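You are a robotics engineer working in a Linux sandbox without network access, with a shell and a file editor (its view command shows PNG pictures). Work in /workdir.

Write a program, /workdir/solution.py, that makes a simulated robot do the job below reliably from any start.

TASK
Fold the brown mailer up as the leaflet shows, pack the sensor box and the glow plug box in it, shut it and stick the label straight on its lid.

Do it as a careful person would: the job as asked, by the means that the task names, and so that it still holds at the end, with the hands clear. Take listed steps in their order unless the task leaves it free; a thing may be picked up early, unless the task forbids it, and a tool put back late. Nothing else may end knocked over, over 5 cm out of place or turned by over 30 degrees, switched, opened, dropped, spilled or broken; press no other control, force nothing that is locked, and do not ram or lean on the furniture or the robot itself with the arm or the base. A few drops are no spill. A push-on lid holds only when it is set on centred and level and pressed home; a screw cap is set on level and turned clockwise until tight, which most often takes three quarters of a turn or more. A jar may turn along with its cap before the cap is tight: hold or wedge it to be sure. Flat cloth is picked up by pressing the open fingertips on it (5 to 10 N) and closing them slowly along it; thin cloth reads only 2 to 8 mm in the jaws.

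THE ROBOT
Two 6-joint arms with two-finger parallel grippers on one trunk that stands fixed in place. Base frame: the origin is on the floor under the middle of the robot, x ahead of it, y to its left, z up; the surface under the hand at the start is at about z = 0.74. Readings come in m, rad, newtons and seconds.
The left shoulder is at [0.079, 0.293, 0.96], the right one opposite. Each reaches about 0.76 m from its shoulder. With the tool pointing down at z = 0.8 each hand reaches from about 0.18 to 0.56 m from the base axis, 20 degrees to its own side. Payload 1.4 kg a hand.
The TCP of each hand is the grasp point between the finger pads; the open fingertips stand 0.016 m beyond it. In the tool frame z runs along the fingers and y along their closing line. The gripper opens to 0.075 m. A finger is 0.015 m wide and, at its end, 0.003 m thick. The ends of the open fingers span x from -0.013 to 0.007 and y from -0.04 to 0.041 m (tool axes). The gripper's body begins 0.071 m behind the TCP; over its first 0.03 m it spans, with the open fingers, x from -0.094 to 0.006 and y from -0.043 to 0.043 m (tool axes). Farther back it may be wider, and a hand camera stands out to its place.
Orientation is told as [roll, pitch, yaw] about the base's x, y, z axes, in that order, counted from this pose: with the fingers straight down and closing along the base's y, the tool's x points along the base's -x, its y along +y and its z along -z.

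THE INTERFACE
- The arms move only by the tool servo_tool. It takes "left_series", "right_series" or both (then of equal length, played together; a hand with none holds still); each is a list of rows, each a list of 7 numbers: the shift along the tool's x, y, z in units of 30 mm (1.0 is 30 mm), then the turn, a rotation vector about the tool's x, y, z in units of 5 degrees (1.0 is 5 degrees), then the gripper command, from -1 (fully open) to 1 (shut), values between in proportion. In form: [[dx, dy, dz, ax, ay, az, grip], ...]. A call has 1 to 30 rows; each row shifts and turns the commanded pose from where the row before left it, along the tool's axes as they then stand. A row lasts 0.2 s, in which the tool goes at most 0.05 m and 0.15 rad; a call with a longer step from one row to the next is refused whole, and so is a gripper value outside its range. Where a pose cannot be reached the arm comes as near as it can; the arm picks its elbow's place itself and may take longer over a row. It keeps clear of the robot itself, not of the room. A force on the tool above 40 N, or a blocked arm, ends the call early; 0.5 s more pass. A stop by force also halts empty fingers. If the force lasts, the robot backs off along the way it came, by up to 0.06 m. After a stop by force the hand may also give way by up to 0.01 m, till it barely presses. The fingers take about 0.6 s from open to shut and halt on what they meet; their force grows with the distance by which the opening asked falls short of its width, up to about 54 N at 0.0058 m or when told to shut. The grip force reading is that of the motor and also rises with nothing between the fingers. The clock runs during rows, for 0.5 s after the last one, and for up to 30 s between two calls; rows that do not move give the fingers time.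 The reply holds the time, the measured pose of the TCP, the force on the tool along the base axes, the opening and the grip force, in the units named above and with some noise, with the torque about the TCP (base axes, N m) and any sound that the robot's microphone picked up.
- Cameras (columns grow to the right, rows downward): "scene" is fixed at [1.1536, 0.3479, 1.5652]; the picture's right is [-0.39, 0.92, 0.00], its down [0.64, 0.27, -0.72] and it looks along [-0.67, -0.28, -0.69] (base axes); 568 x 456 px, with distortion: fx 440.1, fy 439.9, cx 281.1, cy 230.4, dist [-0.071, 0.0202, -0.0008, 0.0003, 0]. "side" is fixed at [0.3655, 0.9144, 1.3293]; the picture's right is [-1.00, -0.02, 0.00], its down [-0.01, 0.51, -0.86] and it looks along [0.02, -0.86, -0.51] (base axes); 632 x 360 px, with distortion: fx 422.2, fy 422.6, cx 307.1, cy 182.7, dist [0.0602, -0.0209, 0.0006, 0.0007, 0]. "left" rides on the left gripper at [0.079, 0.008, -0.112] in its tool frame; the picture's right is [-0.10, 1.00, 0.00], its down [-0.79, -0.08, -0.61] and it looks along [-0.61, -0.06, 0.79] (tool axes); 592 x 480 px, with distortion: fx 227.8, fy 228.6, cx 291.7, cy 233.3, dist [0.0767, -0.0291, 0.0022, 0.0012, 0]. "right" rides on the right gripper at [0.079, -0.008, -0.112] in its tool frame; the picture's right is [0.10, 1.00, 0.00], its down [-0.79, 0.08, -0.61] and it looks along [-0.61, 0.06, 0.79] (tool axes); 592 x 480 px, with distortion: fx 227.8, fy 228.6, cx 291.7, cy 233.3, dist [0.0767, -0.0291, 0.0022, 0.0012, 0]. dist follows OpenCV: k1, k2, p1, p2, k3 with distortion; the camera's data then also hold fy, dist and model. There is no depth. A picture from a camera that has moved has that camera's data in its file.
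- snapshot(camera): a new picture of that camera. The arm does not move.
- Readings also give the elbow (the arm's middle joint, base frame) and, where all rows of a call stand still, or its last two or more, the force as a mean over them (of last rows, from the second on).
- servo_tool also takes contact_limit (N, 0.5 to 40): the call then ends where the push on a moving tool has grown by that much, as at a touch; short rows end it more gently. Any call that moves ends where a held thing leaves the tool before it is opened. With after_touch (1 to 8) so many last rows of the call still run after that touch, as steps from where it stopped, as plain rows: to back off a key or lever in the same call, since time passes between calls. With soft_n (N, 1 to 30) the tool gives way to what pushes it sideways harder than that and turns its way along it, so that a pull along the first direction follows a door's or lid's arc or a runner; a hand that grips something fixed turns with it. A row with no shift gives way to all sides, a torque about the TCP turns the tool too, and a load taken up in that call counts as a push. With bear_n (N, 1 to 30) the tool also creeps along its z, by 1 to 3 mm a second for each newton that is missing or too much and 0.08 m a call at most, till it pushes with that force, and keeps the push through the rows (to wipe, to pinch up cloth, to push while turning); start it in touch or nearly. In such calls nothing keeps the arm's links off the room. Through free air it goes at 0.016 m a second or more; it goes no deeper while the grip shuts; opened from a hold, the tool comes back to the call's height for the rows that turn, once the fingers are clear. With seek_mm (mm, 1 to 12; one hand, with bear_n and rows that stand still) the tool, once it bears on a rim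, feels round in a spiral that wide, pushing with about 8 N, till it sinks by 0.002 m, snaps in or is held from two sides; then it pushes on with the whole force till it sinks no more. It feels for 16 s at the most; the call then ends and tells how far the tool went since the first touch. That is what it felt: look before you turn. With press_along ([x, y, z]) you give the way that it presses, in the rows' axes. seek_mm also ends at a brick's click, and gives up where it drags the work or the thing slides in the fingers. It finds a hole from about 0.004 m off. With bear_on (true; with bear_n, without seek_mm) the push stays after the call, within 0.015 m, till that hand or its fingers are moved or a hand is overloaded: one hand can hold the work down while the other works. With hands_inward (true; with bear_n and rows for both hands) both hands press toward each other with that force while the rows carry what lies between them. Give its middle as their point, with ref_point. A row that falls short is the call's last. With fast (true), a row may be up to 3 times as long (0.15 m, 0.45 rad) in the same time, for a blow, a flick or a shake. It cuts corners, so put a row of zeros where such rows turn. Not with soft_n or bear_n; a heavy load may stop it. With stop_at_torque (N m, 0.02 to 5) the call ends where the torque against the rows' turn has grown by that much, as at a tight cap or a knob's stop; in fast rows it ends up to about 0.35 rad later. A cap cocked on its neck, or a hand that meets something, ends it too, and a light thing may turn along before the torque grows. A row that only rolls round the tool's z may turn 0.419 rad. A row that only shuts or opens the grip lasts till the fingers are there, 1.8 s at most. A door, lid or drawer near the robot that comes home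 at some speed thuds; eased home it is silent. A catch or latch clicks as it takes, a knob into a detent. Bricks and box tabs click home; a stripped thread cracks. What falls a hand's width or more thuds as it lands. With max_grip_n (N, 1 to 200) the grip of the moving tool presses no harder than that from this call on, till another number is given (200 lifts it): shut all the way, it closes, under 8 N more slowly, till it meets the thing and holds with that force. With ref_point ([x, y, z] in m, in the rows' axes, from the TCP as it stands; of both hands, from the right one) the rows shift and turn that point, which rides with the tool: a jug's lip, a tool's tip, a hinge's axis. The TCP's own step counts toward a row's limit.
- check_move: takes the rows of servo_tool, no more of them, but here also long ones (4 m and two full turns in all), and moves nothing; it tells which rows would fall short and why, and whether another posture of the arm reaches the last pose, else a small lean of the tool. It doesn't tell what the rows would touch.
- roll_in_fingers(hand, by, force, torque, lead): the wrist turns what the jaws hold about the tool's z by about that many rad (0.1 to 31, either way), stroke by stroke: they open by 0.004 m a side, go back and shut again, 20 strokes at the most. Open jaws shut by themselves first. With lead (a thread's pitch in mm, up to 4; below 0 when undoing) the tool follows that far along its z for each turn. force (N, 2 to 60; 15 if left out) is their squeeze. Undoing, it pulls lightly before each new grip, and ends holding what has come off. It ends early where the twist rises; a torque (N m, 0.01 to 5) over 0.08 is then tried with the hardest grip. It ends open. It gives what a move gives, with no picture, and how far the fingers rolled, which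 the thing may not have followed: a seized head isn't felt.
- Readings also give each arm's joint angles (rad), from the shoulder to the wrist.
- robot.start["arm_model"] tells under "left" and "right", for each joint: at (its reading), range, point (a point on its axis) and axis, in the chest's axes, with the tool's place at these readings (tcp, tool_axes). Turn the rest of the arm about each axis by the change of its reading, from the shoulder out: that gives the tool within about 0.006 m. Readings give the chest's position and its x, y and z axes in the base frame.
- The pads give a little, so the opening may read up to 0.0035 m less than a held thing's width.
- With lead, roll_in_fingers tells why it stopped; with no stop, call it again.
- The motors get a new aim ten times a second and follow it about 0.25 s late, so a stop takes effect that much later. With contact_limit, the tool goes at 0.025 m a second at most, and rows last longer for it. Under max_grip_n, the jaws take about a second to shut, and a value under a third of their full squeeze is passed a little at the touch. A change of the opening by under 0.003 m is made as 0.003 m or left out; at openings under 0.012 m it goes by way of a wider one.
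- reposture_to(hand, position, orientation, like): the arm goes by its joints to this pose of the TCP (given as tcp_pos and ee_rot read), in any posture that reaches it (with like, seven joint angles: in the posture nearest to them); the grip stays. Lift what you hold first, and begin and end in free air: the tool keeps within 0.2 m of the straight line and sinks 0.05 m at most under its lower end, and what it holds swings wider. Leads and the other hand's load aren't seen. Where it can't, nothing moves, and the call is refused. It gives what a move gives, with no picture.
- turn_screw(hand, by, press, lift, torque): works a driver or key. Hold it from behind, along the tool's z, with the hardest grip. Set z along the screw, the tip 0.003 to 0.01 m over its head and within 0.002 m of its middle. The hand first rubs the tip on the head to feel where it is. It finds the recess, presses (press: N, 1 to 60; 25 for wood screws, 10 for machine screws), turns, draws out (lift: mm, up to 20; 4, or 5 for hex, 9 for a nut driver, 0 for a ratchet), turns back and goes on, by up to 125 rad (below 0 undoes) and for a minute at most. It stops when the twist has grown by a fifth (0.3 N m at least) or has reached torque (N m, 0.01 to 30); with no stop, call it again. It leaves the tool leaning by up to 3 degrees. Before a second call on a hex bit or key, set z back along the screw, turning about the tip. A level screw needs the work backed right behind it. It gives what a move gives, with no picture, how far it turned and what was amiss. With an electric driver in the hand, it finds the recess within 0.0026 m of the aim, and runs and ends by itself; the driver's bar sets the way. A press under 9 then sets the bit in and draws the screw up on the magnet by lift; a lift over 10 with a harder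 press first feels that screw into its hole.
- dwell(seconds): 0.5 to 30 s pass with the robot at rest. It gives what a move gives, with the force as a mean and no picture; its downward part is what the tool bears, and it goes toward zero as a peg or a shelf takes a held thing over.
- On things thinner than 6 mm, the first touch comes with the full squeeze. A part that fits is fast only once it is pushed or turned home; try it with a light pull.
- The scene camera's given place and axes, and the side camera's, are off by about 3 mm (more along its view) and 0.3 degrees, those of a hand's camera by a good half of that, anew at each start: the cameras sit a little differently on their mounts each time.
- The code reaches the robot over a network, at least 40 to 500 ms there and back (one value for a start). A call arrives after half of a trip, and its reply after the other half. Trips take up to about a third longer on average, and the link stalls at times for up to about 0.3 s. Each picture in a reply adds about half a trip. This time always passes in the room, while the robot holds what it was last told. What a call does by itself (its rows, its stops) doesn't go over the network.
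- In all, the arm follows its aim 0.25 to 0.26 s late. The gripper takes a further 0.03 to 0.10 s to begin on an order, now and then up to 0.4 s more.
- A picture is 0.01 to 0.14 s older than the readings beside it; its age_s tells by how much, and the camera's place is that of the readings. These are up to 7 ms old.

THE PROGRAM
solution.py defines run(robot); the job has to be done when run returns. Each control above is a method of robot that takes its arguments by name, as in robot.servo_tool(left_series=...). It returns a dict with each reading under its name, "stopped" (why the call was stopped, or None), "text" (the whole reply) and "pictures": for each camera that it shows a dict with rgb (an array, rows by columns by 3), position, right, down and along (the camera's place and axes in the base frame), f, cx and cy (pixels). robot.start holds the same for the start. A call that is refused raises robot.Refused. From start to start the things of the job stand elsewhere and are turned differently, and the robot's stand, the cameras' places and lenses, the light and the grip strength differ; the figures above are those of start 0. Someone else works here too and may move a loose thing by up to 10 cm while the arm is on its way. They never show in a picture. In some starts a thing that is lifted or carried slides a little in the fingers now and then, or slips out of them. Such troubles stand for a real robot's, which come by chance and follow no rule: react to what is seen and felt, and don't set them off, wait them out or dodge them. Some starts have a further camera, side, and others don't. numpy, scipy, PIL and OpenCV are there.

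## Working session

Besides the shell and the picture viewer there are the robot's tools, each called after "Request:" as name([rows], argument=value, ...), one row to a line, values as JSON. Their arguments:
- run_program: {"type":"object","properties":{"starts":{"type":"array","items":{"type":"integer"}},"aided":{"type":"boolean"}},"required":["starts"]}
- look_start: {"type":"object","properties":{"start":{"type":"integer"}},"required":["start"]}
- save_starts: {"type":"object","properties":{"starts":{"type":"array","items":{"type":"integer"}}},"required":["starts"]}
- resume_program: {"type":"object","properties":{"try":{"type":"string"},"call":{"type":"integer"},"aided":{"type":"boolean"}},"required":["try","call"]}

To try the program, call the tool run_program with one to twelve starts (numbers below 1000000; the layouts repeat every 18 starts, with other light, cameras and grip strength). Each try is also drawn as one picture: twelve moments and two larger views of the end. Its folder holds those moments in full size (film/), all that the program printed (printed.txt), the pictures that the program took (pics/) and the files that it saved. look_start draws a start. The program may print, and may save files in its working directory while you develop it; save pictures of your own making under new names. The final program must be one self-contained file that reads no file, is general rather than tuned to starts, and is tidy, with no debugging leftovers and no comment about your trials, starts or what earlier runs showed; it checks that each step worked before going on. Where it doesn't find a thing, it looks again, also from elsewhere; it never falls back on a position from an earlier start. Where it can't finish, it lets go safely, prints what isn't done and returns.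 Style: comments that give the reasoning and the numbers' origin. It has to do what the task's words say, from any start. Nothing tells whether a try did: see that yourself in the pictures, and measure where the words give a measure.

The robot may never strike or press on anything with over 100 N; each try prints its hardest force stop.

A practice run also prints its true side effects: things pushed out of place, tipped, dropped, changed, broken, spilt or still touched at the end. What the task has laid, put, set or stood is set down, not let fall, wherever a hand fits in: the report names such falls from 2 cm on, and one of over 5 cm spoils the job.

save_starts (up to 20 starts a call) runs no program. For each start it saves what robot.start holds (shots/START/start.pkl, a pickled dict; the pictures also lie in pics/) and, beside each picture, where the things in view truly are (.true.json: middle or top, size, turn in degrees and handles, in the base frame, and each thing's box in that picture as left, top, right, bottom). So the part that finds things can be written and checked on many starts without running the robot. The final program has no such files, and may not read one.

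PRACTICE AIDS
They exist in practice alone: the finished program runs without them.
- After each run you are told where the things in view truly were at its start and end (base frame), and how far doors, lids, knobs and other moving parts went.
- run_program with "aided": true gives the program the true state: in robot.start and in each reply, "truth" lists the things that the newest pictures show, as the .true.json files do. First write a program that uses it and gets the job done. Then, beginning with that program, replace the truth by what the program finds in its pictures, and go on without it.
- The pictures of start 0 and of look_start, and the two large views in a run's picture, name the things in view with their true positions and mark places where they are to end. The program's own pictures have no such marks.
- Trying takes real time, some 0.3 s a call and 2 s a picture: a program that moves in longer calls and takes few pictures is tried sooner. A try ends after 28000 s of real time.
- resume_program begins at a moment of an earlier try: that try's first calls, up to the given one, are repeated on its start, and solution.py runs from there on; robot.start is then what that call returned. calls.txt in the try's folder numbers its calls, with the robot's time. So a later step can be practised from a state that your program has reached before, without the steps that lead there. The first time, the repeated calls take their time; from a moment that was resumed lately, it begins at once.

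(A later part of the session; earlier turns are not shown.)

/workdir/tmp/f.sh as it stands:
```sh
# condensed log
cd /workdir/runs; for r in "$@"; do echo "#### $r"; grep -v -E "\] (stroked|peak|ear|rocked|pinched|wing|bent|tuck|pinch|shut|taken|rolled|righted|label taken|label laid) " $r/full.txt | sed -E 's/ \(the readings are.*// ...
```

```bash
cd /workdir && cat src/80_job.py src/90_run.py
```

```text
# ------------------------------------------------------------------ the job

LATCHED = {"outer": 90, "top": 82, "inner": 97, "front ear": 90, "back ear": 90}    # a finished side wall's creases
SHUT = ("lid", "tuck", "left wing", "right wing")                                   # all square once the lid is shut


class Step:
    """A part of the job: its words, how it is done and checked, the hardest poses that it asks
    of the hands (in the mailer's frame), and the hand and wall that hold the mailer meanwhile.
    A step that only eases later ones may be passed over when it will not succeed."""

    def __init__(self, what, act, done, clamp=None, eases=False, **aims):
        self.what, self.act, self.done, self.clamp, self.eases = what, act, done, clamp, eases
        self.tries = 5
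        self.needs = [(hand, aim) for hand in aims for aim in aims[hand]]
        if clamp:
            self.needs += [(clamp[0], backed(clamp_aim(*clamp), 0.055)), (clamp[0], clamp_aim(*clamp).pushing(-HOLD_N * Z))]


class Job(Handler):
    def __init__(self, robot):
        super().__init__(robot)
        self.latched = set()    # the finished side walls
        self.closed = False     # whether the lid has been seen shut
        self.label = None       # x, y, yaw of the label on the lid, in the mailer's frame

    # -------------------------------------------------------------- front and back wall

    def stroke(self, hand, flap):
        """Lifts a flat flap's edge off the table."""
        self.pin(hand, stroke_aim(hand, flap, -2), 18, 0.04 * Z)
        # The jaws shut no farther than the flap is long, or the hind finger would slide onto it.
        length = EDGES[flap][2]
        self.grip(hand, (length - 0.5) / 1000, max_grip_n=200)
        # The last mm take up the pads' give: gently, unless the table's friction alone takes 8 N.
        self.grip(hand, (length - 4) / 1000, max_grip_n=13 if self.reading[hand + "_finger_force"] < 8 else 200)
        # The first degrees go slowly, so that the unloaded fingertip slides up to the edge before it rises.
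        self.move(hand, self.placed([stroke_aim(hand, flap, a, length - 4, 19) for a in (-1.5, -1, -0.5, 0.5, 4, 10, 20, 30, 40)]), 0.1)
        self.trace("stroked", 90)
        self.move(hand, self.placed([stroke_aim(hand, flap, 40, 75, 10)]), max_grip_n=200)
        self.move(hand, self.placed([stroke_aim(hand, flap, a).moved(z * Z) for a, z in ((40, 0.008), (20, 0.04))]), 0.1)
        self.tracker.expect(f"{hand} {flap}" if flap == "inner" else flap, 12)

    def expect_wall(self, wall, angle):
        """The ears are dragged back a little as they leave the table."""
        self.tracker.expect(wall, angle)
        for side in SIDE:
            self.tracker.expect(f"{side} {wall} ear", -9, 4)

    def raise_back(self):
        self.pin("right", BACK_PIN, 16)
        self.go("left", back_aim(*BACK_START).moved(0.05 * Z))
        self.arrive("left", back_aim(*BACK_START))
        self.drive("left", self.placed([back_aim(*p) for p in BACK]), tries=2, limit=10)
        self.robot.dwell(seconds=28)
        self.trace("peak", 120)
        out = [back_aim(a, 0, 50, 108, -70, lean, 70) for a, lean in ((140, 32), (115, 38), (95, 46), (78, 50))]
        self.ease("left", out + [backed(out[-1], 0.04)])
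        self.let_go("right", mm(0, -40, 40))
        self.expect_wall("back", 82)
        self.tracker.expect("lid", -2, 4)

    def raise_front(self):
        self.park("right")
        self.pin("left", FRONT_PIN, way=mm(0, -35, 30))
        first = front_aim(0, 80).moved(0.005 * Z)
        self.go("right", first.moved(0.05 * Z))
        self.arrive("right", first)
        way = [(min(self.angle("front") - 6, 20), 60), (25, 57), (45, 53), (62, 47), (78, 41), (90, 39), (115, 41), (140, 45), (156, 46)]
        way = self.placed([front_aim(*p) for p in way])
        self.drive("right", way[:5], tries=0, limit=11)
        # At the top of the arc the loaded wrist would spring up over the rim, so the push is turned downward.
        push = self.arms["right"].push[:3]
        self.move("right", [way[5].pushing(push - 0.45 * np.linalg.norm(push[:2]) * Z)], 0.1)
        self.drive("right", way[6:], tries=2, limit=11)
        self.robot.dwell(seconds=28)
        self.trace("peak", 80)
        self.ease("right", [front_aim(a, 46) for a in (140, 115, 95, 78)] + [backed(front_aim(78, 46), 0.03)])
        self.let_go("left", mm(0, -25, 30), mm(0, -50, 85))
        self.expect_wall("front", 87)

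    # -------------------------------------------------------------- side walls

    def fold_ear(self, side, wall):
        lean, now = self.angle(wall), self.angle(f"{side} {wall} ear")
        first = ear_aim(side, wall, now, lean, 18, 26)
        self.go(side, backed(first, 0.04))
        self.arrive(side, first)
        # Beyond 90 degrees the push bends the wall outward, so the finger slides down the ear meanwhile.
        way = [ear_aim(side, wall, a, min(90, lean + 6 * (a > 0)), 4, np.interp(a, [70, 130], [26, 12]))
               for a in (now, 10, 50, 75, 100, 125, 146) if a >= now]
        self.drive(side, self.placed(way), limit=8, tries=2)
        self.trace("ear", 100)
        self.robot.dwell(seconds=8)
        out = [ear_aim(side, wall, a, lean, 4, 14) for a in (120, 95, 68)]
        self.ease(side, out + [backed(out[-1], 0.04)])
        self.tracker.expect(f"{side} {wall} ear", 86)

    def right_back_wall(self, side):
        """Pulls the back wall upright by its ear."""
        lean = self.angle("back")
        grasp = at(side, on_panel("right back ear", (122, 96, 1.4), ear=90, back=lean), -90, 30, -90, 30)
        self.pinch(side, grasp, 0.045, 0.025)
        self.drive(side, self.placed([Aim(about(mm(0, WALL_Y, 1.4), X * rad(96 - lean)) @ grasp.at)]), limit=5, tries=1)
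        self.trace("righted", 0)
        here = Aim(self.goal(side), 0.03)
        self.move(side, [here, backed(here, 0.045)])
        self.tracker.expect("back", 86, 4)

    def roll_wall(self, side):
        sprung, stood = self.angle(f"{side} outer") > 30, self.angle(f"{side} outer") > 85
        if not sprung and not self.latched and self.angle("back") < 84:
            self.right_back_wall(side)
        first, *way = [roll_aim(side, *p) for p in (ROLL_AGAIN if sprung else ROLL_UP) + ROLL_DOWN]
        self.go(side, first.moved(0.04 * Z))
        self.arrive(side, first)
        self.clicks = 0
        self.drive(side, self.placed(way), tries=0)
        self.trace("rolled", 0)
        clicked = self.seat_tabs(side)
        self.move(side, self.placed([side_grasp(side, 26, 32)]))
        self.release(side, 0.032, 0.075)
        self.check_wall(side, clicked, stood)

    def check_wall(self, side, clicked, stood):
        """A wall whose tabs are out springs open. It is latched if it stands after both were
        heard to click, or if it stood already and still does after being pressed once more."""
        parts = ("outer", "top", "inner")
        for part in parts:
            self.tracker.expect(f"{side} {part}", LATCHED[part], 12 if part == "outer" and not clicked else 4)
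        self.look()
        outer, top, inner = (self.angle(f"{side} {part}") for part in parts)
        if outer > 80 and clicked or outer > 85 and top + inner > 165 and stood:
            self.latched.add(side)
            for part, angle in LATCHED.items():
                self.tracker.lock(f"{side} {part}", angle)
            for wall in ("front", "back"):      # held upright by their ears
                self.tracker.lock(wall, 89)
        elif outer < 30:    # the finger has passed over the flap
            self.tracker.expect(f"{side} top", 0, 2)
            self.tracker.expect(f"{side} inner", 6)

    def seat_tabs(self, side):
        """Pinches the wall, which slides its tabs along the floor to their slots, and works downward
        until both click. Rocking lets the outer pad slip, so that the inner one can draw them in."""
        for width in (0.0085, 0.0095, 0.009, 0.008, 0.01):
            self.move(side, self.placed([side_grasp(side, 36, 22)]), 0.06)
            self.grip(side, width)
            self.trace(f"pinched {self.reading[side + '_finger_force']}", 0)
            for z, lean in ((34, 44), (32, 22), (28, 40)):
                if self.clicks < 2:
                    self.move(side, self.placed([side_grasp(side, z, lean=lean).pushing(-16 * Z)]), 0.06)
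                    self.trace(f"rocked {self.reading[side + '_finger_force']}", 0)
            if self.clicks >= 2:
                return True
        return False

    # -------------------------------------------------------------- packing

    def pack(self, name):
        down = berth_aim(name, self.take(name))
        # The box stays low over the table until it is beside the mailer, in case it slips.
        with suppress(Blocked):
            self.bear(self.placed([down.moved(mm(-170, 0, 16))])[0])
        self.bear(self.placed([down.moved(0.085 * Z)])[0])
        self.confirm("left")
        self.arrive("left", backed(down, 0.068))
        self.put_down(self.placed([down])[0], 0.008, 0.085)

    def push_forward(self):
        """Spreads the jaws between the first box and the back wall, which leaves 10 mm for the tuck.

        A plain push would slide the light mailer along."""
        self.go("left", backed(spread_aim(0), 0.085))
        self.arrive("left", spread_aim(0))
        self.move("left", self.placed([spread_aim(t) for t in np.linspace(0.2, 1, 7)]), 0.05)
        self.drive("left", [], limit=3, tolerance=0.0015, tries=2)
        end = Aim(spread_aim(1).at, 0.03)
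        self.move("left", self.placed([end, backed(end, 0.085)]), 0.1)
        del self.packed["glow plug box"]

    # -------------------------------------------------------------- the lid

    def bend_tuck(self):
        def turning(lid, tuck, rest):
            return Aim(tuck_grasp("right", lid, tuck).at, torque=0.23 * rad(tuck - rest) * X)

        self.pinch("right", tuck_grasp("right", self.angle("lid"), self.angle("tuck"), 36), 0.075, 0.055)
        self.move("right", self.placed([turning(-14, 50, 24), turning(-22, 80, 40), turning(-28, 108, 55)]), 0.08)
        self.trace("bent", 90, 10)
        self.move("right", self.placed([turning(-20, 80, 55), turning(-14, 55, 55)]), 0.08)
        self.release("right", 0.04, 0.075)
        self.tracker.expect("lid", -4, 4)
        self.tracker.expect("tuck", 50)

    def fold_wing(self, side):
        lid, now = self.angle("lid"), rad(self.angle(f"{side} wing"))
        first = wing_aim(side, lid, WING_X + 46 * np.cos(now), 46 * np.sin(now) - 20, 56)
        self.go(side, backed(first, 0.035))
        self.arrive(side, first)
        self.drive(side, self.placed([wing_aim(side, lid, *p) for p in WING]), limit=8, tries=2)
        self.move(side, self.placed([wing_aim(side, lid, 46, 20, 21.5)]), 0.05)
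        self.trace("wing", 60)
        self.robot.dwell(seconds=8)
        self.move(side, self.placed([wing_aim(side, lid, *p) for p in ((52, 40, 50), (80, 42, 56), (115, 36, 56))]), 0.1)
        self.tracker.expect(f"{side} wing", 96)

    def push_tuck(self, lid, tuck, *jaws, limit):
        """One short push on the tuck, and a look at it; returns the angle that the lid has come to."""
        self.drive("right", self.placed([tuck_aim(lid, tuck, *jaws)]), limit=limit, tries=1)
        self.tracker.loosen(0.0015, 1)
        self.tracker.expect("lid", lid, 8)
        self.tracker.expect("tuck", tuck, 8)
        if self.tracker.follow(self.views()) <= POOR_FIT:
            raise Moved("the mailer slips away")
        tip = inverse(self.tracker.frames[NAMES.index("tuck")]) @ self.tip("right")
        along = tip[1, 3] + abs(tip[1, 1]) * self.width("right") / 2
        self.trace(f"tuck {lid:.0f}/{tuck:.0f} seen {self.angle('lid'):.0f}/{self.angle('tuck'):.0f} r {along * 1000 - TUCK_Y:.0f}", 0)
        if not TUCK_Y + 10 < along * 1000 < TUCK_END + 2:
            raise Failed("the finger slides off the tuck")
        return self.angle("lid")

    def tuck_in(self):
        lid, now = self.angle("lid"), self.angle("tuck")
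        first = tuck_aim(lid, now, off=16)
        self.go("right", first.moved(0.03 * Z))
        self.arrive("right", first)
        # Both creases give under the one finger, so it has to go along with the lid as that is seen to lean.
        for tuck in np.arange(98, now, -7)[::-1]:
            lid = self.push_tuck(lid + np.interp(tuck, [70, 90], [3, 0]), tuck, limit=4)
        for least, *rest in TUCK_IN[:2]:
            lid = self.push_tuck(max(least, lid + 2), *rest, limit=7)
        if self.angle("tuck") < 103:
            raise Failed("the tuck does not bend far enough to pass inside the front wall")
        self.drive("right", self.placed([tuck_aim(*p) for p in TUCK_IN[2:]]), limit=8, tries=2)
        self.trace("pinch", 90, 3)

    def shut(self):
        again = self.angle("lid") > 66 and self.angle("tuck") > 78
        if again:
            self.go("right", LID_DOWN[0].moved(0.03 * Z))
        else:
            self.pin("left", rim_aim("left"), 20, mm(-25, 0, 35))
            self.tuck_in()
        self.move("right", self.placed(LID_DOWN), 0.05)
        self.trace("shut", 90, 3)
        self.robot.dwell(seconds=28)
        self.let_go("right", 0.05 * Z)
        if not again:
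            self.let_go("left", mm(-25, 0, 35))
        for crease in SHUT:
            self.tracker.expect(crease, 90, 12 if crease == "lid" else 4)
        self.look()
        # Seen along the front wall, a shut lid may read 7 degrees open; then a second pressing has to do.
        self.closed = self.angle("lid") > (79 if again else 85) and self.angle("tuck") > 78
        if self.closed:
            for crease in SHUT:
                self.tracker.lock(crease, 90)

    # -------------------------------------------------------------- the label

    def label_way(self):
        """The swing and flip with which the right hand can best both take the label and lay it."""
        feeder = inverse(self.things["feeder"][0])

        def score(way):
            taking = feeder @ np.array([backed(label_aim(-28, 4, 35, *way), 0.035).at, label_aim(-16, 80, 35, *way).at])
            laying = [("right", label_aim(y, z, 45, *way).within(LABEL_SEAT)) for y, z in LAY + [(-58, 36)]]
            here = self.room(self.tracker["mailer"][None, :3], laying)[0]
            return min(1, self.comfort("right", taking, 0.03, panel_blocks(self.tracker["mailer"])).min()) + 0.4 * max(here, 0) - abs(way[0]) / 300

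        return max(((swing, flip) for swing in (0, 15, -15, 30, -30) for flip in (1, -1)), key=score)

    def stick_label(self):
        if self.label is not None:
            raise Failed("it has stuck askew and cannot be taken off again")
        self.park("left")
        way = self.label_way()
        lay = [label_aim(y, z, 45, *way).within(LABEL_SEAT) for y, z in LAY]
        out = [label_aim(y, z, 45, *way, 14).within(LABEL_SEAT) for y, z in ((-19, 21), (-32, 26), (-58, 36))]
        self.settle([("right", aim) for aim in lay + out] + [("left", LABEL_PINS[0])])
        grasp = label_aim(-28, 4, 35, *way, 30)
        feeder = inverse(self.things["feeder"][0])
        self.reach("right", backed(grasp, 0.035).within(feeder))
        self.find_label()
        if gap(feeder, inverse(self.things["feeder"][0]))[0] > 0.015:
            raise Moved("the label keeps moving")
        feeder = inverse(self.things["feeder"][0])
        for aim in (backed(grasp, 0.02), grasp):
            self.move("right", [aim.within(feeder)])
            self.trim("right")
        self.grip("right", 0)
        self.move("right", [label_aim(y, z, 35, *way).within(feeder) for y, z in ((-26, 14), (-20, 30), (-16, 50), (-16, 80))], 0.04)
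        self.trace("label taken", 0)
        self.reach("right", self.placed(lay)[0])
        self.glance("right")
        self.arrive("right", lay[0])
        self.move("right", self.placed(lay[1:]), 0.04)
        self.pin("left", self.roomiest("left", LABEL_PINS), 8, mm(-15, 0, 35))
        self.move("right", self.placed(out), 0.03)
        self.let_go("left", mm(-15, 0, 35))
        self.trace("label laid", 0)
        self.park("left")
        self.go("right", label_press("right", 27).moved(0.03 * Z))
        for y in (27, 0, -27):
            self.press("right", self.placed([label_press("right", y)])[0], 10)
            self.let_go("right")
        self.let_go("right", 0.05 * Z)
        self.check_label()

    def check_label(self):
        for _ in range(2):
            self.label = self.spot_on_mailer("label", self.look(), LABEL_SEAT[2, 3], ())
            if self.label is not None:
                return
            self.peer("right", apply(self.tracker.frame, LABEL_SEAT[:3, 3]), range(90, 271, 30), (60, 78), 0.22)

    def is_labelled(self):
        return self.label is not None and abs(wrap(self.label[2], np.pi)) < rad(8)

    # -------------------------------------------------------------- the order of work

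    def stages(self):
        """The leaflet's steps, in groups within which a step may be undone by a later one."""
        def over(crease, angle, carrier=None):
            """A fold is past mending, and so counts as done, once the panel that follows it is well on its way."""
            return lambda: self.angle(crease) > angle or carrier is not None and self.angle(carrier) > 50

        def edge(hand, flap):
            crease, carrier = {"front": ("front", None), "tuck": ("tuck", "back"), "inner": (f"{hand} inner", f"{hand} outer")}[flap]
            return Step(f"lifting the {crease} flap's edge", partial(self.stroke, hand, flap), over(crease, 9, carrier), eases=True,
                        **{hand: [stroke_aim(hand, flap, tilt, 75, 20) for tilt in (0, 20, 40)]})

        def side_wall(side, clamp):
            steps = [edge(side, "inner")]
            for wall in ("front", "back"):
                first = ear_aim(side, wall, -13, 85, 18, 26)
                aims = [backed(first, 0.04), first, ear_aim(side, wall, 146, 88), backed(ear_aim(side, wall, 68, 88), 0.04)]
                steps.append(Step(f"folding the {side} {wall} ear", partial(self.fold_ear, side, wall),
                                  over(f"{side} {wall} ear", 62, f"{side} outer"), clamp, **{side: aims}))
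            aims = [roll_aim(side, *p) for p in (ROLL_UP + ROLL_DOWN)[::2]] + [backed(side_grasp(side, 18), 0.085)]
            return steps + [Step(f"rolling the {side} wall", partial(self.roll_wall, side), lambda: side in self.latched, clamp, **{side: aims})]

        def box(name):
            return Step(f"packing the {name}", partial(self.pack, name), lambda: name in self.packed,
                        left=[berth_aim(name), berth_aim(name).moved(0.085 * Z), berth_aim(name).moved(mm(-170, 0, 16))])

        def wing(side):
            return Step(f"folding the {side} wing", partial(self.fold_wing, side), over(f"{side} wing", 82, "lid"), (OTHER[side], "front"),
                        **{side: [backed(wing_aim(side, -6, 128, -20, 56), 0.035), *(wing_aim(side, -6, *p) for p in WING[1::2])]})

        clearing = [Step(f"moving the {name} out of the way", partial(self.set_aside, name), partial(self.aside, name), eases=True)
                    for name in BOXES]
        folding = [
            [edge("left", "front")],
            [edge("left", "tuck"),
             Step("raising the back wall", self.raise_back, over("back", 70), right=[BACK_PIN.pushing(-HOLD_N * Z)],
                  left=[back_aim(*p) for p in [BACK_START] + BACK[1::2]])],
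            [edge("left", "front"),
             Step("raising the front wall", self.raise_front, over("front", 72), left=[FRONT_PIN.pushing(-HOLD_N * Z)],
                  right=[front_aim(*p) for p in ((0, 80), (45, 52), (90, 37), (120, 41), (156, 46))])],
            [edge("right", "inner")],
            side_wall("left", ("right", "front")),
            side_wall("right", ("left", "side")),
        ]
        return [clearing + stage for stage in folding] + [
            [box("glow plug box"),
             Step("making room for the second box", self.push_forward, lambda: self.packed["glow plug box"][1] < -0.019, eases=True,
                  left=[spread_aim(0), backed(spread_aim(1), 0.085)])],
            [box("sensor box")],
            [Step("bending the tuck", self.bend_tuck, over("tuck", 36, "lid"), ("left", "front"),
                  right=[backed(tuck_grasp("right", -14, 20, 36), 0.075), tuck_grasp("right", -28, 108)]),
             wing("right"), wing("left"),
             Step("shutting the lid", self.shut, lambda: self.closed, left=[rim_aim("left").pushing(-20 * Z)],
                  right=[tuck_aim(-3, 48, off=16).moved(0.03 * Z), *(tuck_aim(*p) for p in TUCK_IN), LID_DOWN[1]])],
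            [Step("sticking the label on", self.stick_label, self.is_labelled)],
        ]

    def attempt(self, step, later):
        self.trace("== " + step.what)
        self.settle(step.needs, *later[:4])
        if step.clamp:
            self.clamp(*step.clamp)
        else:
            self.unclamp()
            for hand in set(HANDS) - {hand for hand, _ in step.needs} if step.needs else ():
                self.park(hand)
        step.act()

    @staticmethod
    def pending(stages):
        """The steps from the first undone one on."""
        return list(dropwhile(lambda step: step.eases and step.tries <= 0 or step.done(), sum(stages, [])))

    def work(self, stages):
        """Does the first step that the pictures show undone until a stage is complete; takes finished stages off the list."""
        while stages:
            if not self.pending(stages[:1]):
                del stages[0]
                continue
            step, *later = self.pending(stages)
            if step.tries <= 0:
                raise Failed(f"{step.what} did not succeed")
            try:
                self.attempt(step, [other.needs for other in later if other.needs])
                step.tries -= 1
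            except (Failed, self.robot.Refused) as trouble:
                print(f"{step.what}: {trouble}")
                step.tries -= 0.5 if isinstance(trouble, Moved) else 1
                self.withdraw()
                self.tracker.loosen(0.005, 7)
            self.review()


def run(robot):
    job = Job(robot)
    stages = job.stages()
    try:
        job.survey()
        job.work(stages)
    except (Failed, robot.Refused) as trouble:
        print(f"Stopping: {trouble}.")
        print("Not done: " + "; ".join(step.what for step in job.pending(stages) if not step.eases) + ".")
    finally:
        with suppress(robot.Refused):
            job.withdraw()
            job.park_both()
```

```bash
cd /workdir && cat src/10_base.py src/50_rig.py
```

```text
from contextlib import suppress
from functools import partial, reduce
from itertools import dropwhile

import cv2
import numpy as np
from scipy.ndimage import map_coordinates
from scipy.spatial.transform import Rotation

HANDS = ("left", "right")
OTHER = {"left": "right", "right": "left"}
TABLE = 0.740                      # height of the table top, from the robot's description
X, Y, Z = np.eye(3)
DOWN = np.diag([-1.0, 1.0, -1.0])  # tool axes at roll = pitch = yaw = 0
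rad, deg, inverse = np.radians, np.degrees, np.linalg.inv


class Failed(Exception):
    """A step could not be done; the text says which."""


class Blocked(Failed):
    """No free way was found for an arm."""


class Moved(Failed):
    """A thing is no longer where the hand set out for."""


# ------------------------------------------------------------------ geometry

def unit(v):
    v = np.asarray(v, float)
    return v / np.maximum(np.linalg.norm(v, axis=-1, keepdims=True), 1e-12)


def turn(w):
    """Rotation matrix of a rotation vector."""
    return cv2.Rodrigues(np.asarray(w, float))[0]


def turn_of(R):
    """Rotation vector of a rotation matrix."""
    return Rotation.from_matrix(R).as_rotvec()


def pose(p=(0, 0, 0), R=None):
    T = np.eye(4)
    T[:3, 3] = p
    if R is not None:
        T[:3, :3] = R
    return T


def about(point, w):
    """The rigid motion that turns by the rotation vector w about a point."""
    R = turn(w)
    return pose(point - R @ point, R)


def apply(T, P):
    """Points moved by a pose, or rows of points by a stack of poses."""
    return np.asarray(P, float) @ np.swapaxes(T[..., :3, :3], -1, -2) + (T[:3, 3] if T.ndim == 2 else T[:, None, :3, 3])


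def shifted(T, d):
    return pose(T[:3, 3] + d, T[:3, :3])


def between(A, B, t):
    """The pose a share t of the way from A to B."""
    R = A[:3, :3] @ turn(t * turn_of(A[:3, :3].T @ B[:3, :3]))
    return pose(A[:3, 3] + t * (B[:3, 3] - A[:3, 3]), R)


def gap(A, B):
    """Distance and angle between two poses."""
    return np.linalg.norm(A[:3, 3] - B[:3, 3]), np.linalg.norm(turn_of(A[:3, :3].T @ B[:3, :3]))


def heading(a):
    return np.array([np.cos(a), np.sin(a), 0.0])


def wrap(a, period=2 * np.pi):
    return (a + period / 2) % period - period / 2


def grid_of(*axes):
    return np.stack(np.meshgrid(*axes), -1).reshape(-1, len(axes))


def mm(*v):
    return np.array(v, float) / 1000


# ------------------------------------------------------------------ moving the arms

FULL_OPENING = 0.075
ROWS_PER_CALL, ROW_TIME = 30, 0.2
# Ways round things, shortest first: how far the hand rises, draws back toward its shoulder and steps aside.
DETOURS = sorted(((rise, back, aside) for rise in (0, 0.04, 0.1, 0.18, 0.25) for back in (0, 0.05, 0.11)
                  for aside in (0, 0.06, 0.14)), key=lambda way: np.dot(way, [1, 1.2, 1.4]))
# Friction keeps each joint this far behind its aim (rad), so the aim is led by as much.
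LAG = np.array([0.003, 0.012, 0.010, 0.006, 0.006, 0.006])
# N m per rad between a joint and its aim, from pressing on the table and reading the force.
STIFFNESS = np.array([80.0, 80.0, 80.0, 10.0, 10.0, 10.0])
# Rad per N m between a motor and its link: pressed on the table, the tips read 3 to 8 mm too low.
FLEX = np.array([0.0005, 0.0007, 0.0005, 0.008, 0.010, 0.010])


def tool(point, to_camera, lean=0.0, toward=None):
    """A fingertip pose. Upright, the fingers point down and the camera stands out along to_camera;
    from there the wrist is leant by `lean` degrees toward the level direction `toward`."""
    x = unit([to_camera[0], to_camera[1], 0])
    R = np.array([x, np.cross(-Z, x), -Z]).T
    if lean:
        R = turn(rad(lean) * np.cross(Z, unit(x if toward is None else toward))) @ R
    return pose(point, R)


class Aim:
    """A waypoint: the fingertips' pose, the opening (None keeps it), and the force and torque
    that they are to put on the work there."""

    def __init__(self, at, width=None, force=(0, 0, 0), torque=(0, 0, 0)):
        self.at, self.width, self.push = at, width, np.r_[force, torque].astype(float)

    def within(self, frame):
        R = frame[:3, :3]
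        return Aim(frame @ self.at, self.width, R @ self.push[:3], R @ self.push[3:])

    def moved(self, d):
        return Aim(shifted(self.at, d), self.width)

    def pushing(self, force):
        return Aim(self.at, self.width, force)


class Arm:
    """What is known of one arm's command; the rows of servo_tool are steps from the last one."""

    def __init__(self, chain, joints):
        self.chain, self.width = chain, FULL_OPENING
        self.load = NO_LOAD                 # balls that fill what the hand carries
        self.restart(joints)

    def restart(self, joints):
        self.q = joints.copy()              # where the joints are meant to be
        self.push = np.zeros(6)
        self.lead = np.zeros(6)             # against friction
        self.late = False
        self.aim = self.chain.tip(joints)   # the pose that the robot has been given

    @property
    def knot(self):
        return np.r_[self.q, self.push, self.width]

    def wound(self, knot):
        """The joint aims that make the soft joints deliver a knot's force."""
        return knot[:6] + self.chain.jacobian(knot[:6]).T @ knot[6:12] * (1 / STIFFNESS + FLEX)

    def bend(self):
        """How much farther the motors have turned than the links, under the present force."""
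        return self.chain.jacobian(self.q).T @ self.push * FLEX

    def row(self, knot):
        """The row that leads to a knot of a path: six joint positions, force, torque and opening."""
        self.lead = np.clip(self.lead + 2 * (knot[:6] - self.q), -LAG, LAG)
        self.q, self.push, self.width = knot[:6], knot[6:12], knot[12]
        aim = self.chain.tip(np.clip(self.wound(knot) + self.lead, *(self.chain.range + [0.004, -0.004]).T))
        # A row may not be longer than 0.05 m and 0.15 rad; what is left over goes into the next.
        length = max(np.divide(gap(self.aim @ inverse(TIP), aim @ inverse(TIP)), [0.045, 0.14]))
        self.late = length > 1
        aim = between(self.aim, aim, 1 / length) if self.late else aim
        step = TIP @ inverse(self.aim) @ aim @ inverse(TIP)
        self.aim = aim
        grip = np.clip(1 - 2 * self.width / FULL_OPENING, -1, 1)
        return [*(step[:3, 3] / 0.03).tolist(), *(deg(turn_of(step[:3, :3])) / 5).tolist(), float(grip)]


class Rig:
    """The robot, moved in true base-frame poses of the fingertips."""

    def __init__(self, robot):
        self.robot, self.reading = robot, robot.start
        chest = np.array(self.reading["chest position"])
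        self.chains = {hand: Chain(self.reading["arm_model"][hand], chest) for hand in HANDS}
        self.arms = {hand: Arm(self.chains[hand], self.joints(hand)) for hand in HANDS}
        self.tracker = Tracker(self.chains)
        self.clicks = 0
        self.fixed_cameras = [c for c in ("scene", "side") if c in robot.start["pictures"]]

    def joints(self, hand):
        return np.array(self.reading[hand + "_joint angles"])[JOINTS]

    def width(self, hand):
        return self.reading[hand + "_gripper_width"]

    def force(self, hand):
        return np.array(self.reading[hand + "_contact_force"])

    def tip(self, hand):
        """Where the fingertips are."""
        return self.chains[hand].tip(self.joints(hand) - self.arms[hand].bend(), self.tracker[hand])

    def goal(self, hand):
        """Where they were last sent."""
        return self.chains[hand].tip(self.arms[hand].q, self.tracker[hand])

    def behind(self, hand):
        return (self.goal(hand) - self.tip(hand))[:3, 3]

    def plan(self, hand, aims, speed):
        """Knots, a row apart, along straight lines through the aims."""
        arm, error = self.arms[hand], self.tracker[hand]
        knot, last, path = arm.knot, self.goal(hand), []
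        for aim in aims:
            start, end = knot[6:], np.r_[aim.push, knot[12] if aim.width is None else aim.width]
            change = end - start
            distance, angle = gap(last, aim.at)
            distance = max(distance, np.linalg.norm(change[:3]) / 700)   # the arm gives about 700 N/m
            angle += 0.02 * np.linalg.norm(change[:3])                   # and the wrist up to 0.02 rad/N
            rows = max(distance / (speed * ROW_TIME), angle / min(0.11, speed * ROW_TIME * 8), abs(change[6]) / 0.025)
            rows = max(1, int(np.ceil(rows - 1e-6)))
            for i in range(1, rows + 1):
                q = arm.chain.solve(between(last, aim.at, i / rows), error)
                if arm.chain.margin(q) < 0:
                    raise Failed(f"the {hand} hand cannot reach where it has to go")
                knot = np.r_[q, start + change * i / rows]
                path.append(knot)
            last = aim.at
        return path

    def balls(self, hand, q=None, width=None):
        """Balls that fill an arm where it is meant to be, or at other joint readings."""
        arm, error = self.arms[hand], self.tracker[hand]
        q = (arm.q if q is None else q) + arm.chain.offsets(arm.q, error)
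        centres, radii = arm_balls(arm.chain, q, arm.width if width is None else width, arm.load)
        return apply(arm.chain.foot(error), centres), radii

    def check_room(self, paths):
        balls = {hand: self.balls(hand, paths[hand][:, :6], paths[hand][:, 12].max()) if hand in paths
                 else self.balls(hand) for hand in HANDS}
        # The robot itself judges the poses that it is given, which lie up to 9 cm beyond a pressing hand.
        given = [arm_balls(self.chains[hand], np.array([self.arms[hand].wound(knot) for knot in path]), path[:, 12].max())
                 for hand, path in paths.items()]
        if apart(*balls.values()).min() < 0.006 or min(clearance(b, [BEAM]).min() for b in [*balls.values(), *given]) < 0.002:
            raise Failed("the arm would touch the robot")

    def play(self, paths, **options):
        """Runs joint paths of one or both arms together; the shorter one is stretched."""
        count = max(len(path) for path in paths.values())
        for hand, path in paths.items():
            knots = np.vstack([self.arms[hand].knot, path])
            at = np.linspace(0, len(path), count + 1)[1:]
            paths[hand] = np.array([np.interp(at, np.arange(len(knots)), column) for column in knots.T]).T
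        self.check_room(paths)
        rows = {hand: [self.arms[hand].row(knot) for knot in path] for hand, path in paths.items()}
        while any(self.arms[hand].late for hand in paths):
            count += 1
            for hand, path in paths.items():
                rows[hand].append(self.arms[hand].row(path[-1]))
        for first in range(0, count, ROWS_PER_CALL):
            series = {hand + "_series": rows[hand][first:first + ROWS_PER_CALL] for hand in paths}
            before = {hand: self.joints(hand) for hand in HANDS}
            self.reading = self.robot.servo_tool(**series, **options)
            self.clicks += str(self.reading.get("heard")).count("click")
            short = [hand for hand in paths if any(key.startswith(hand + " hand out of reach") for key in self.reading)]
            if self.reading["stopped"] or short:
                # The robot has dropped the old command and goes on from where the arm stands.
                holds = {hand: [self.arms[hand].knot] for hand in HANDS if hand not in paths and self.arms[hand].push.any()}
                for hand in HANDS if self.reading["stopped"] else paths:
                    self.arms[hand].restart(self.joints(hand) if hand in paths else before[hand])
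                if holds and self.reading["stopped"]:
                    self.play({hand: path * 3 for hand, path in holds.items()})
                return False
        return True

    def move(self, hand, aims, speed=0.15, **options):
        return self.move_both({hand: aims}, speed, **options)

    def move_both(self, ways, speed=0.15, **options):
        return self.play({hand: self.plan(hand, aims, speed) for hand, aims in ways.items()}, **options)

    def grip(self, hand, width, **options):
        self.play({hand: [np.r_[self.arms[hand].knot[:12], width]]}, **options)

    def correction(self, hand, axes):
        """The change of force, along the given axes, that would bring the fingertips to their goal."""
        J = self.chains[hand].jacobian(self.arms[hand].q)[:3]
        give = axes @ (J * (1 / STIFFNESS + FLEX)) @ J.T @ axes.T
        return np.linalg.solve(give, axes @ self.behind(hand)) @ axes

    def drive(self, hand, aims, step=0.014, axes=(X, Y, Z), limit=16.0, tolerance=0.003, tries=3, **options):
        """Follows a path against a load; tells whether the hand got to its end. The arm gives
        3 to 7 mm a newton, so after each short step the force is raised by what it fell behind."""
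        arm, axes = self.arms[hand], np.array(axes)
        stops, last, width = [], self.goal(hand), arm.width
        for aim in aims:
            n = max(1, int(np.ceil(np.dot(gap(last, aim.at), [1, 0.05]) / step - 0.3)))
            new = width if aim.width is None else aim.width
            stops += [Aim(between(last, aim.at, t), width + t * (new - width)) for t in np.arange(1, n + 1) / n]
            last, width = aim.at, new
        halts = 0
        for i, stop in enumerate(stops + (stops[-1:] or [Aim(last)]) * tries):
            if i >= len(stops) and np.linalg.norm(axes @ self.behind(hand)) < tolerance:
                return True
            force = arm.push[:3] + 0.9 * self.correction(hand, axes)
            halts += not self.move(hand, [stop.pushing(force * min(1, limit / (np.linalg.norm(force) + 1e-9)))], 0.1, **options)
            if halts > 2:
                raise Failed(f"the {hand} arm is held up")
        return np.linalg.norm(axes @ self.behind(hand)) < 2 * tolerance

    def travel(self, hand, aim, obstacles, room=0.015):
        """Goes through free air, joint by joint, by the first of some detours that keeps clear."""
        arm, chain, error = self.arms[hand], self.chains[hand], self.tracker[hand]
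        width = arm.width if aim.width is None else aim.width
        ends = self.goal(hand), aim.at
        last = chain.solve(aim.at, error)
        if chain.margin(last) < 0:
            raise Failed(f"the {hand} hand cannot reach where it has to go")
        other, best = self.balls(OTHER[hand]), (-room, None)
        for rise, back, aside in DETOURS:
            level = max(T[2, 3] for T in ends) + rise
            stops = [chain.solve(shifted(T, Z * (level - T[2, 3]) - SIDE[hand] * aside * Y
                                         + back * unit((chain.point[0] - T[:3, 3]) * [1, 1, 0])), error)
                     for T in ends if rise or back or aside]
            stops = [arm.q] + [np.clip(q, *(chain.range + [0.05, -0.05]).T) for q in stops if not np.isnan(q).any()] + [last]
            q = np.vstack([np.linspace(a, b, self._rows(chain, a, b) + 1)[1:] for a, b in zip(stops, stops[1:])])
            balls = self.balls(hand, np.vstack([arm.q, q]), max(width, arm.width))
            to_robot = np.minimum(clearance(balls, [BEAM]), apart(balls, other) - 0.012)
            if to_robot[1:].min() < 0.003:
                continue
            # Near its ends a way may be as tight as the ends themselves are.
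            gaps = np.minimum(clearance(balls, obstacles), to_robot)
            slack = 0.002 * np.arange(len(gaps)) - 0.004
            allowed = np.minimum(room, np.minimum(gaps[0] + slack, gaps[-1] + slack[::-1]))
            best = max(best, ((gaps - allowed).min(), q), key=lambda pair: pair[0])
            if best[0] >= 0:
                break
        q = best[1]
        if q is None:
            raise Blocked(f"the {hand} hand finds no free way")
        done = self.play({hand: np.c_[q, np.zeros((len(q), 6)), np.linspace(arm.width, width, len(q) + 1)[1:]]})
        # A stop leaves the robot's own command a little off ours. In free air the joints show by how much.
        if done and (np.abs(self.joints(hand) - arm.q) > 0.008 + 1.5 * LAG).any():
            arm.aim, arm.q = chain.tip(self.joints(hand) + arm.lead), self.joints(hand)
            self.play({hand: [np.r_[last, np.zeros(6), width]] * 2})
        return done

    @staticmethod
    def _rows(chain, a, b):
        """Rows for a move between two joint positions, at 0.2 m and 0.6 rad a second at most."""
        poses = chain.tip(np.linspace(a, b, 7))
        return 1 + int(6 * max(max(np.divide(gap(A, B), [0.04, 0.12])) for A, B in zip(poses, poses[1:])))
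```

```bash
cd /workdir && cat src/60_aims.py; cat tmp/g.sh; cat dev/sub.py
```

```text
# ------------------------------------------------------------------ hand poses
# All paths are written in mm for the mailer's right side and mirrored for its left.


def at(side, point, camera, lean=0, toward=0, width=0.0):
    """An aim in the mailer's frame; camera and toward are headings in degrees from its x."""
    flip = np.array([SIDE[side], 1, 1])
    return Aim(tool(flip * point / 1000, flip * heading(rad(camera)), lean, flip * heading(rad(toward))), width / 1000)


def on_panel(name, point, **angles):
    """Where a point of the flat blank (mm) lies in the mailer's frame, with creases at these angles."""
    point = np.array(point, float)
    while name != "floor":
        parent, hinge, axis, _ = PANELS[name]
        point = apply(about(hinge * 1000, axis * rad(angles.get(name.split()[-1], 0))), point)
        name = parent
    return point


def backed(aim, distance):
    """The aim drawn back along the fingers."""
    return aim.moved(-distance * aim.at[:3, 2])


# Where a flat flap is taken by its edge: middle of its crease, way out, length, camera's heading, lean toward it.
EDGES = {"front": ((40, -WALL_Y), -Y, FRONT_END - WALL_Y, 0, 0),
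         "tuck": ((35, TUCK_Y), Y, TUCK_END - TUCK_Y, 0, 0),
         "inner": ((INNER_X, -3), X, END_X - INNER_X, -90, 26)}


def stroke_aim(side, flap, tilt, width=75.0, newtons=0.0):
    """Open jaws astride a flat flap, tilted about the fingertip that presses behind its crease."""
    crease, out, length, camera, lean = EDGES[flap]
    pivot = np.r_[crease, CARD * 1000] - out * 0.65 * (75 - length)
    flip = np.array([SIDE[side], 1, 1])
    upright = at(side, pivot + out * width / 2 + 7 * np.sin(rad(lean)) * Z, camera, lean, camera).at
    tilted = about(flip * pivot / 1000, rad(tilt) * np.cross(flip * out, Z)) @ upright
    force = -newtons * (Z + flip * out * (0.08 + tilt / 220))
    return Aim(tilted, width / 1000, force, np.cross(flip * pivot / 1000 - tilted[:3, 3], force))


def front_aim(angle, r):
    return at("right", on_panel("front", (30, -WALL_Y - r, -2.5), front=angle), 185, np.interp(angle, [20, 120, 165], [48, 66, 60]), -82)


def back_aim(angle, lid, x, y, camera=-44, lean=49, toward=48):
    return at("left", on_panel("tuck", (x, y, -3), back=angle, lid=lid, tuck=8 * (y > TUCK_Y)), camera, lean, toward)


# The finger's way under the tuck and down the rising lid and back wall, as arguments of back_aim.
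BACK_START = (0, 0, 80, 290)
BACK = [(0, 0, 65, 274), (4, 3, 62, 272), (10, 8, 60, 262), (18, 12, 58, 212), (30, 14, 58, 200),
        (41, 14, 58, 168, -55, 51, 56), (47, 8, 56, 132, -65, 52, 62), (53, 0, 54, 109, -70, 52, 65),
        (70, 0, 52, 107, -70, 51, 65), (90, 0, 50, 107, -75, 46, 68), (115, 0, 48, 107, -70, 38, 70),
        (140, 0, 45, 108, -60, 32, 70), (158, 0, 45, 105, -60, 30, 70)]
# Where the other hand pins the floor meanwhile, leaning out of the rising wall's way.
BACK_PIN = at("left", (0, -32, 2.8), -15, 49, -110, 6)
FRONT_PIN = at("right", (0, 22, 2.8), 180, 8, -175, 10)


def front_grasp(side, wall, x=-44, lean=32, width=None):
    """Jaws across the front wall, 22 mm below its rim, the wrist leaning away from the given side."""
    aim = at(side, (x, -WALL_Y, 46), 180, lean, 180)
    return Aim(about(mm(0, -WALL_Y, 1.4), X * rad(90 - wall)) @ aim.at, width and width / 1000)


def ear_aim(side, wall, angle, lean, off=4, height=16):
    way = {"front": [(-125, 50, -35), (-105, 50, -15), (-100, 50, -15), (-95, 56, -25), (-85, 57, -12)],
           "back": [(-50, 55, 35), (-80, 55, 0), (-90, 55, -10), (-120, 50, -30), (-135, 52, -45)]}[wall]
    point = on_panel(f"right {wall} ear", (130, (WALL_Y + height) * (1 if wall == "back" else -1), -off), ear=angle, **{wall: lean})
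    return at(side, point, *(np.interp(angle, [-35, 0, 45, 90, 140], column) for column in np.transpose(way)))


def roll_aim(side, x, z, lean, width, back=20, y=-10):
    """Jaws across a side wall, with the inner fingertip at x, z."""
    aim = at(side, (x, y, z), -90, np.hypot(lean, back), deg(np.arctan2(-back, lean)), width)
    across = aim.at[:3, 1]
    return aim.moved(across * np.sign(across[0]) * SIDE[side] * width / 2000)


# The way of the inner fingertip over a side wall: x, z, lean outward, opening, lean to the front, y.
ROLL_UP = [(245, 5, 50, 0, 10, -15), (210, 5, 50, 0, 10, -20), (182, 22, 50, 0, 12, -20), (160, 55, 46, 0, 18, -15),
           (130, 82, 42, 10, 25, -10), (100, 91, 40, 36, 30, -5), (78, 91, 36, 46, 33, 0)]
ROLL_AGAIN = [(120, 97, 50, 74, 25, -5), (70, 100, 46, 72, 30, 0), (50, 94, 42, 62, 34, 0)]
ROLL_DOWN = [(62, 76, 27, 44, 34, 0), (60, 58, 16, 42, 33, 2), (64, 45, 6, 36, 32, 4), (73, 38, 0, 25, 32, 5)]


def side_grasp(side, z, width=None, lean=32):
    """Jaws across a side wall, the wrist leaning to the front to keep clear of the lid."""
    aim = at(side, (90, 5 - (z - 30) * np.tan(rad(32)) + 0.3 * (lean - 32), z), -90, lean, -90)
    return Aim(aim.at, width and width / 1000)


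def clamp_aim(hand, wall):
    return front_grasp(OTHER[hand], 89) if wall == "front" else side_grasp(hand, 42)


def box_grasp(flip=1, lean=0, width=None):
    """Jaws across a box's width, in a frame under its middle."""
    return Aim(tool(0.007 * Z, flip * X, lean), width)


# Where the boxes are let go: y, and a tilt that keeps the wrist off the standing lid.
BERTHS = {"glow plug box": (2, 8), "sensor box": (24, 17)}


def berth_aim(name, lean=0):
    y, tilt = BERTHS[name]
    return box_grasp(-1, lean).within(pose(mm(-9, y, 2.8) + BOXES[name][1] / 2 * np.sin(rad(tilt)) * Z, turn(X * rad(tilt))))


def spread_aim(share):
    """The jaws opening from beside the back wall, the hind finger nearly staying where it is."""
    return at("right", (-9, 33 - 13 * share, 12), 180, 12, -90, 46 * share)


def lid_frame(lid, tuck):
    """Takes the mailer's frame along with a tuck that was upright."""
    return about(mm(0, WALL_Y, 1.4 + LID_Y - WALL_Y), X * rad(lid)) @ about(mm(0, WALL_Y, 1.4 + TUCK_Y - WALL_Y), X * rad(tuck))


def tuck_grasp(side, lid, tuck, width=None):
    """Jaws across the tuck, 22 mm from its crease, the wrist leaning out to the side."""
    return Aim(lid_frame(lid, tuck) @ at(side, (42, WALL_Y, 195), 0, 50, 0).at, width and width / 1000)


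def wing_aim(side, lid, x, ahead, width):
    """Jaws across the lid's plane, the front fingertip at x and so many mm ahead of that plane."""
    aim = at(side, (x, WALL_Y - ahead, 127), -13, 70, -13, width)
    across = aim.at[:3, 1] * np.sign(aim.at[1, 1])
    return Aim(lid_frame(lid, 0) @ shifted(aim.at, across * width / 2000), aim.width)


WING = [(125, 16, 56), (114, 33, 58), (99, 43, 60), (80, 43, 58), (60, 38, 50), (46, 32, 42)]


def rim_aim(side):
    """Shut fingertips on a side wall's top, the hand leaning out of the lid's way."""
    return at(side, (91, -5, 71), -120, 35, -15, 3)


def tuck_aim(lid, tuck, r=42, width=74, off=3):
    """Jaws astride the tuck's crease: the front fingertip r mm along the tuck, the hind finger behind the lid."""
    axes = turn(X * rad(max(0, lid - 12))) @ at("right", Z, 0, np.interp(lid, [10, 60], [42, 10])).at[:3, :3]
    tip = on_panel("tuck", (15, TUCK_Y + r, -off), back=90, lid=lid, tuck=tuck)
    return Aim(pose((tip + axes[:, 1] * np.sign(axes[1, 1]) * width / 2) / 1000, axes), width / 1000)


# The tuck passes inside the front wall only when bent by 107 degrees, with the lid at about 56.
TUCK_IN = [(8, 108, 42, 50), (36, 117, 41, 44), (56, 116, 34, 37), (69, 112, 26, 29)]


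def lid_press(y, z, lean, width, newtons):
    """The hind fingertip on the lid while the front one lets the tuck go."""
    aim = at("right", (15, y, z), 0, lean, -78, width)
    return aim.moved(-aim.at[:3, 1] * np.sign(aim.at[1, 1]) * width / 2000).pushing(-newtons * Z)


LID_DOWN = [lid_press(-27, 100, 20, 40, 6), lid_press(-32, 72, 12, 44, 11)]


def label_aim(y, z, pitch, swing, flip, width=None):
    """Jaws over and under the label's near end, in its frame; swing turns the hand in the label's plane."""
    level = np.array([flip * X, -flip * Z, Y]).T
    return Aim(pose(mm(0, y, z), turn(-X * rad(pitch)) @ turn(Z * rad(swing)) @ level), width and width / 1000)


LABEL_SEAT = pose(mm(20, 0, 69))   # the label's frame on the shut lid, as on the leaflet's last picture
LAY = [(-6, 72), (-6, 53), (-18, 34), (-23, 17)]


def label_press(hand, y):
    """Both fingertips on the laid label, side by side across it."""
    return at(hand, (20 * SIDE[hand], y, 68), -90, 10, -90, 30)


LABEL_PINS = [at("left", (-20, 22, 68), camera, lean, toward) for lean in (25, 38, 50) for toward in (20, 50) for camera in (0, 40, -40)]
# only what is unusual
cd /workdir; for r in "$@"; do sh tmp/f.sh $r 9999 | sed -E 's/ PLACE\(-?1?[0-9],-?1?[0-9],-?[01]\.[0-9]\)//g; s/ \[[0-9]+\] glance (left|right) 1 ?(front=[0-9]+ )?/ /g; s/ [LR](T=82|I=97)//g; s/ +/ /g' ; done
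def sub(path,*pairs):
    s=open('/workdir/'+path).read()
    for a,b in zip(pairs[::2],pairs[1::2]):
        if '...' in a and a not in s:
            p,q=a.split('...'); assert s.count(p)==1,(s.count(p),p); i=s.index(p); j=s.index(q,i+len(p)); s=s[:i]+b+s[j:]   # up to, not including, q
        else: assert s.count(a)==1,(s.count(a),a); s=s.replace(a,b)
    open('/workdir/'+path,'w').write(s)
```

```bash
cd /workdir && sh tmp/g.sh 069_start103 | cut -c1-260
```

```text
#### 069_start103
 NO SIDE [31] label (500,-376,-69) err (-5,-4,-1) [32] PEER left [383.2 240. 740. ] True [34] glow (228,-105,81) err (-161,-395,84) [34] sens (595,337,42) err (-4,-4,1) [34] cal 0.97 0.98 0.98 0.93 0.94 0.94 0.92 0.98 0.94 0.95 0.86 0.93 (409,-26,-116) easel [
 == moving glow plug box out of way [38] PEER left [ 228. -105.2 740. ] True [41] PEER left [383.2 240. 740. ] True [43] glow (228,-105,81) err (-161,-395,84) [57] PEER left [ 228.2 -105.2 740. ] True [60] PEER left [383.2 240. 740. ] True [62] glow (231,-99,7
 == moving glow plug box out of way [151] PEER left [ 226.8 -115.8 740. ] True [154] PEER left [383.2 240. 740. ] True [157] PEER left [383.2 504. 740. ] True [159] glow (388,291,-3) err (-1,1,-0) [163] PEER left [387.8 290.8 740. ] True [166] PEER left [383.2
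 == moving glow plug box out of way [190] PEER left [387.8 290.8 740. ] True [193] PEER left [383.2 240. 740. ] True [196] PEER left [383.2 504. 740. ] True [200] PEER left [383.2 -24. 740. ] True [204] PEER left [573.6 240. 740. ] True [207] PEER left [573.6 
 == moving glow plug box out of way [220] PEER left [387.8 290.8 740. ] True [223] PEER left [383.2 240. 740. ] True [226] PEER left [383.2 504. 740. ] True [229] PEER left [383.2 -24. 740. ] True [232] PEER left [573.6 240. 740. ] True [235] PEER left [573.6 
 == moving glow plug box out of way [247] PEER left [387.8 290.8 740. ] True [250] PEER left [383.2 240. 740. ] True [253] PEER left [383.2 504. 740. ] True [256] PEER left [383.2 -24. 740. ] True [259] PEER left [573.6 240. 740. ] True [262] PEER left [573.6 
 == moving sensor box out of way [273] sens (599,341,40) err (0,0,-1) [291] look 0.97 [291] sens (319,489,89) err (3,-2,-2)
 == lifting front flap's edge to [387.5 0. ] -35 room 1.18 [297] !! (left hand): force 40 N [305] look 0.95 (409,-15,-72) to [387.5 0. ] -35 room 1.18 [316] look 0.96 (395,-0,-33) [325] !! (left hand): force 40 N [332] look 0.93 
 == lifting front flap's edge [346] look 0.91 front=14 
 == lifting tuck flap's edge [359] look 0.97 tuck=16 
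 == raising back wall [410] look 0.91 (389,-1,-34) back=81 LFE=3 LBE=-11 RBE=-10 
 == raising front wall [445] look 0.92 front=90 LFE=-9 RFE=-12 !LFE=-9(-18) !RFE=-12(-18)
 == lifting right inner flap's edge [461] look 0.90 (375,5,-34) tuck=19 RI=14 
 == lifting left inner flap's edge to [475. 0.] -75 [481] look 0.89 (474,-3,-75) RI=11 [495] look 0.92 (471,-4,-77) LI=15 RBE=-7 
 == folding left front ear [528] look 0.94 LFE=86 RI=11 
 == folding left back ear [552] look 0.94 lid=-4 LBE=86 RW=-3 
 == rolling left wall to [487.5 -20. ] -95 [576] look 0.96 (484,-20,-95) back=77 lid=-1 RW=-0 [629] !! heard: click, click [636] look 0.92 tuck=15 LO=91 LT=71 !LT=71(82) [639] look 0.90 back=89 LFE=90 LBE=90 
 == folding right front ear [674] look 0.92 RFE=89 
 == folding right back ear to [437.5 40. ] -105 [696] look 0.94 (438,38,-105) [731] look 0.84 RBE=88 
 == rolling right wall [765] !! (right hand): held thing left tool; commanded pose is now measured one heard: click, click [773] look 0.93 RFE=86 RO=91 RT=91 RI=95 !RT=91(82) [776] look 0.92 RFE=90 
 == packing glow plug box to [387.5 60. ] -50 [798] look 0.95 (388,62,-49) [802] PEER left [387.8 290.8 740. ] True [805] PEER left [388.3 62.3 740. ] True [808] PEER left [383.2 240. 740. ] True [811] PEER left [383.2 504. 740. ] True [814] PEER left [383.2 -
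 == packing glow plug box [841] PEER left [387.8 290.8 740. ] True [844] PEER left [388. 61.9 740. ] True [847] PEER left [383.2 240. 740. ] True [851] PEER left [383.2 504. 740. ] True [854] PEER left [383.2 -24. 740. ] True [857] PEER left [573.6 240. 740. ]
 == packing glow plug box [890] PEER left [267.4 85.2 740. ] True [894] PEER left [364.1 32.5 740. ] True [898] PEER left [383.2 240. 740. ] True [901] PEER left [383.2 504. 740. ] True [904] PEER left [383.2 -24. 740. ] True [906] glow (266,93,89) err (-120,-
 == packing glow plug box to [425. 120.] -40 [967] look 0.92 (389,101,-67) to [425. 120.] -40 [986] look 0.91 (424,121,-39) tuck=15 RW=2 [990] PEER left [266. 92.6 740. ] True [993] PEER left [424.3 121.2 740. ] True [996] PEER left [383.2 240. 740. ] True [99
 == making room for second box [1054] look 0.93 [1054] glow in (-8,-29,-1) err (1,-1,-1)
 == packing sensor box [1057] sens (323,491,89) err (7,-0,-2) [1080] look 0.95 [1080] sens in (-8,23,-0) err (1,-0,0)
 == bending tuck to [400. 120.] -85 room 0.89 [1097] look 0.91 (397,122,-85) LW=-2 [1122] look 0.91 (396,122,-85) tuck=50 
 == folding right wing to [350. 40.] -90 room 1.08 [1146] look 0.91 (348,40,-89) [1178] PEER right [378.9 -40.3 859.5] True [1181] look 0.90 right wing 0.94 tuck=45 RW=93 
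 == folding left wing [1218] PEER left [375.5 118.9 859.2] True [1222] PEER left [375. 116.5 859.2] True [1225] look 0.83 left wing 0.86 left wing 0.87 left wing tuck=39 LW=88 RW=105 !LW=88(98) !RW=105(98)
 == shutting lid [1292] !! (right hand): held thing left tool; commanded pose is now measured one [1304] look 0.96 lid=91 tuck=85 LW=90 RW=90 !LW=90(98) [1307] look 0.96 tuck=90 
 == sticking label on to [362.5 40. ] -50 [1322] look 0.95 (359,55,-34) [1325] label (500,-374,-70) err (-5,-2,-2) [1367] look 0.96 LW=90 RW=90 label on lid [17.6 -2.6 0.7] [1370] look 0.96 finished 1371 2070.7 == ckpt end call 1371
#### 9999
grep: 9999/full.txt: No such file or directory
```

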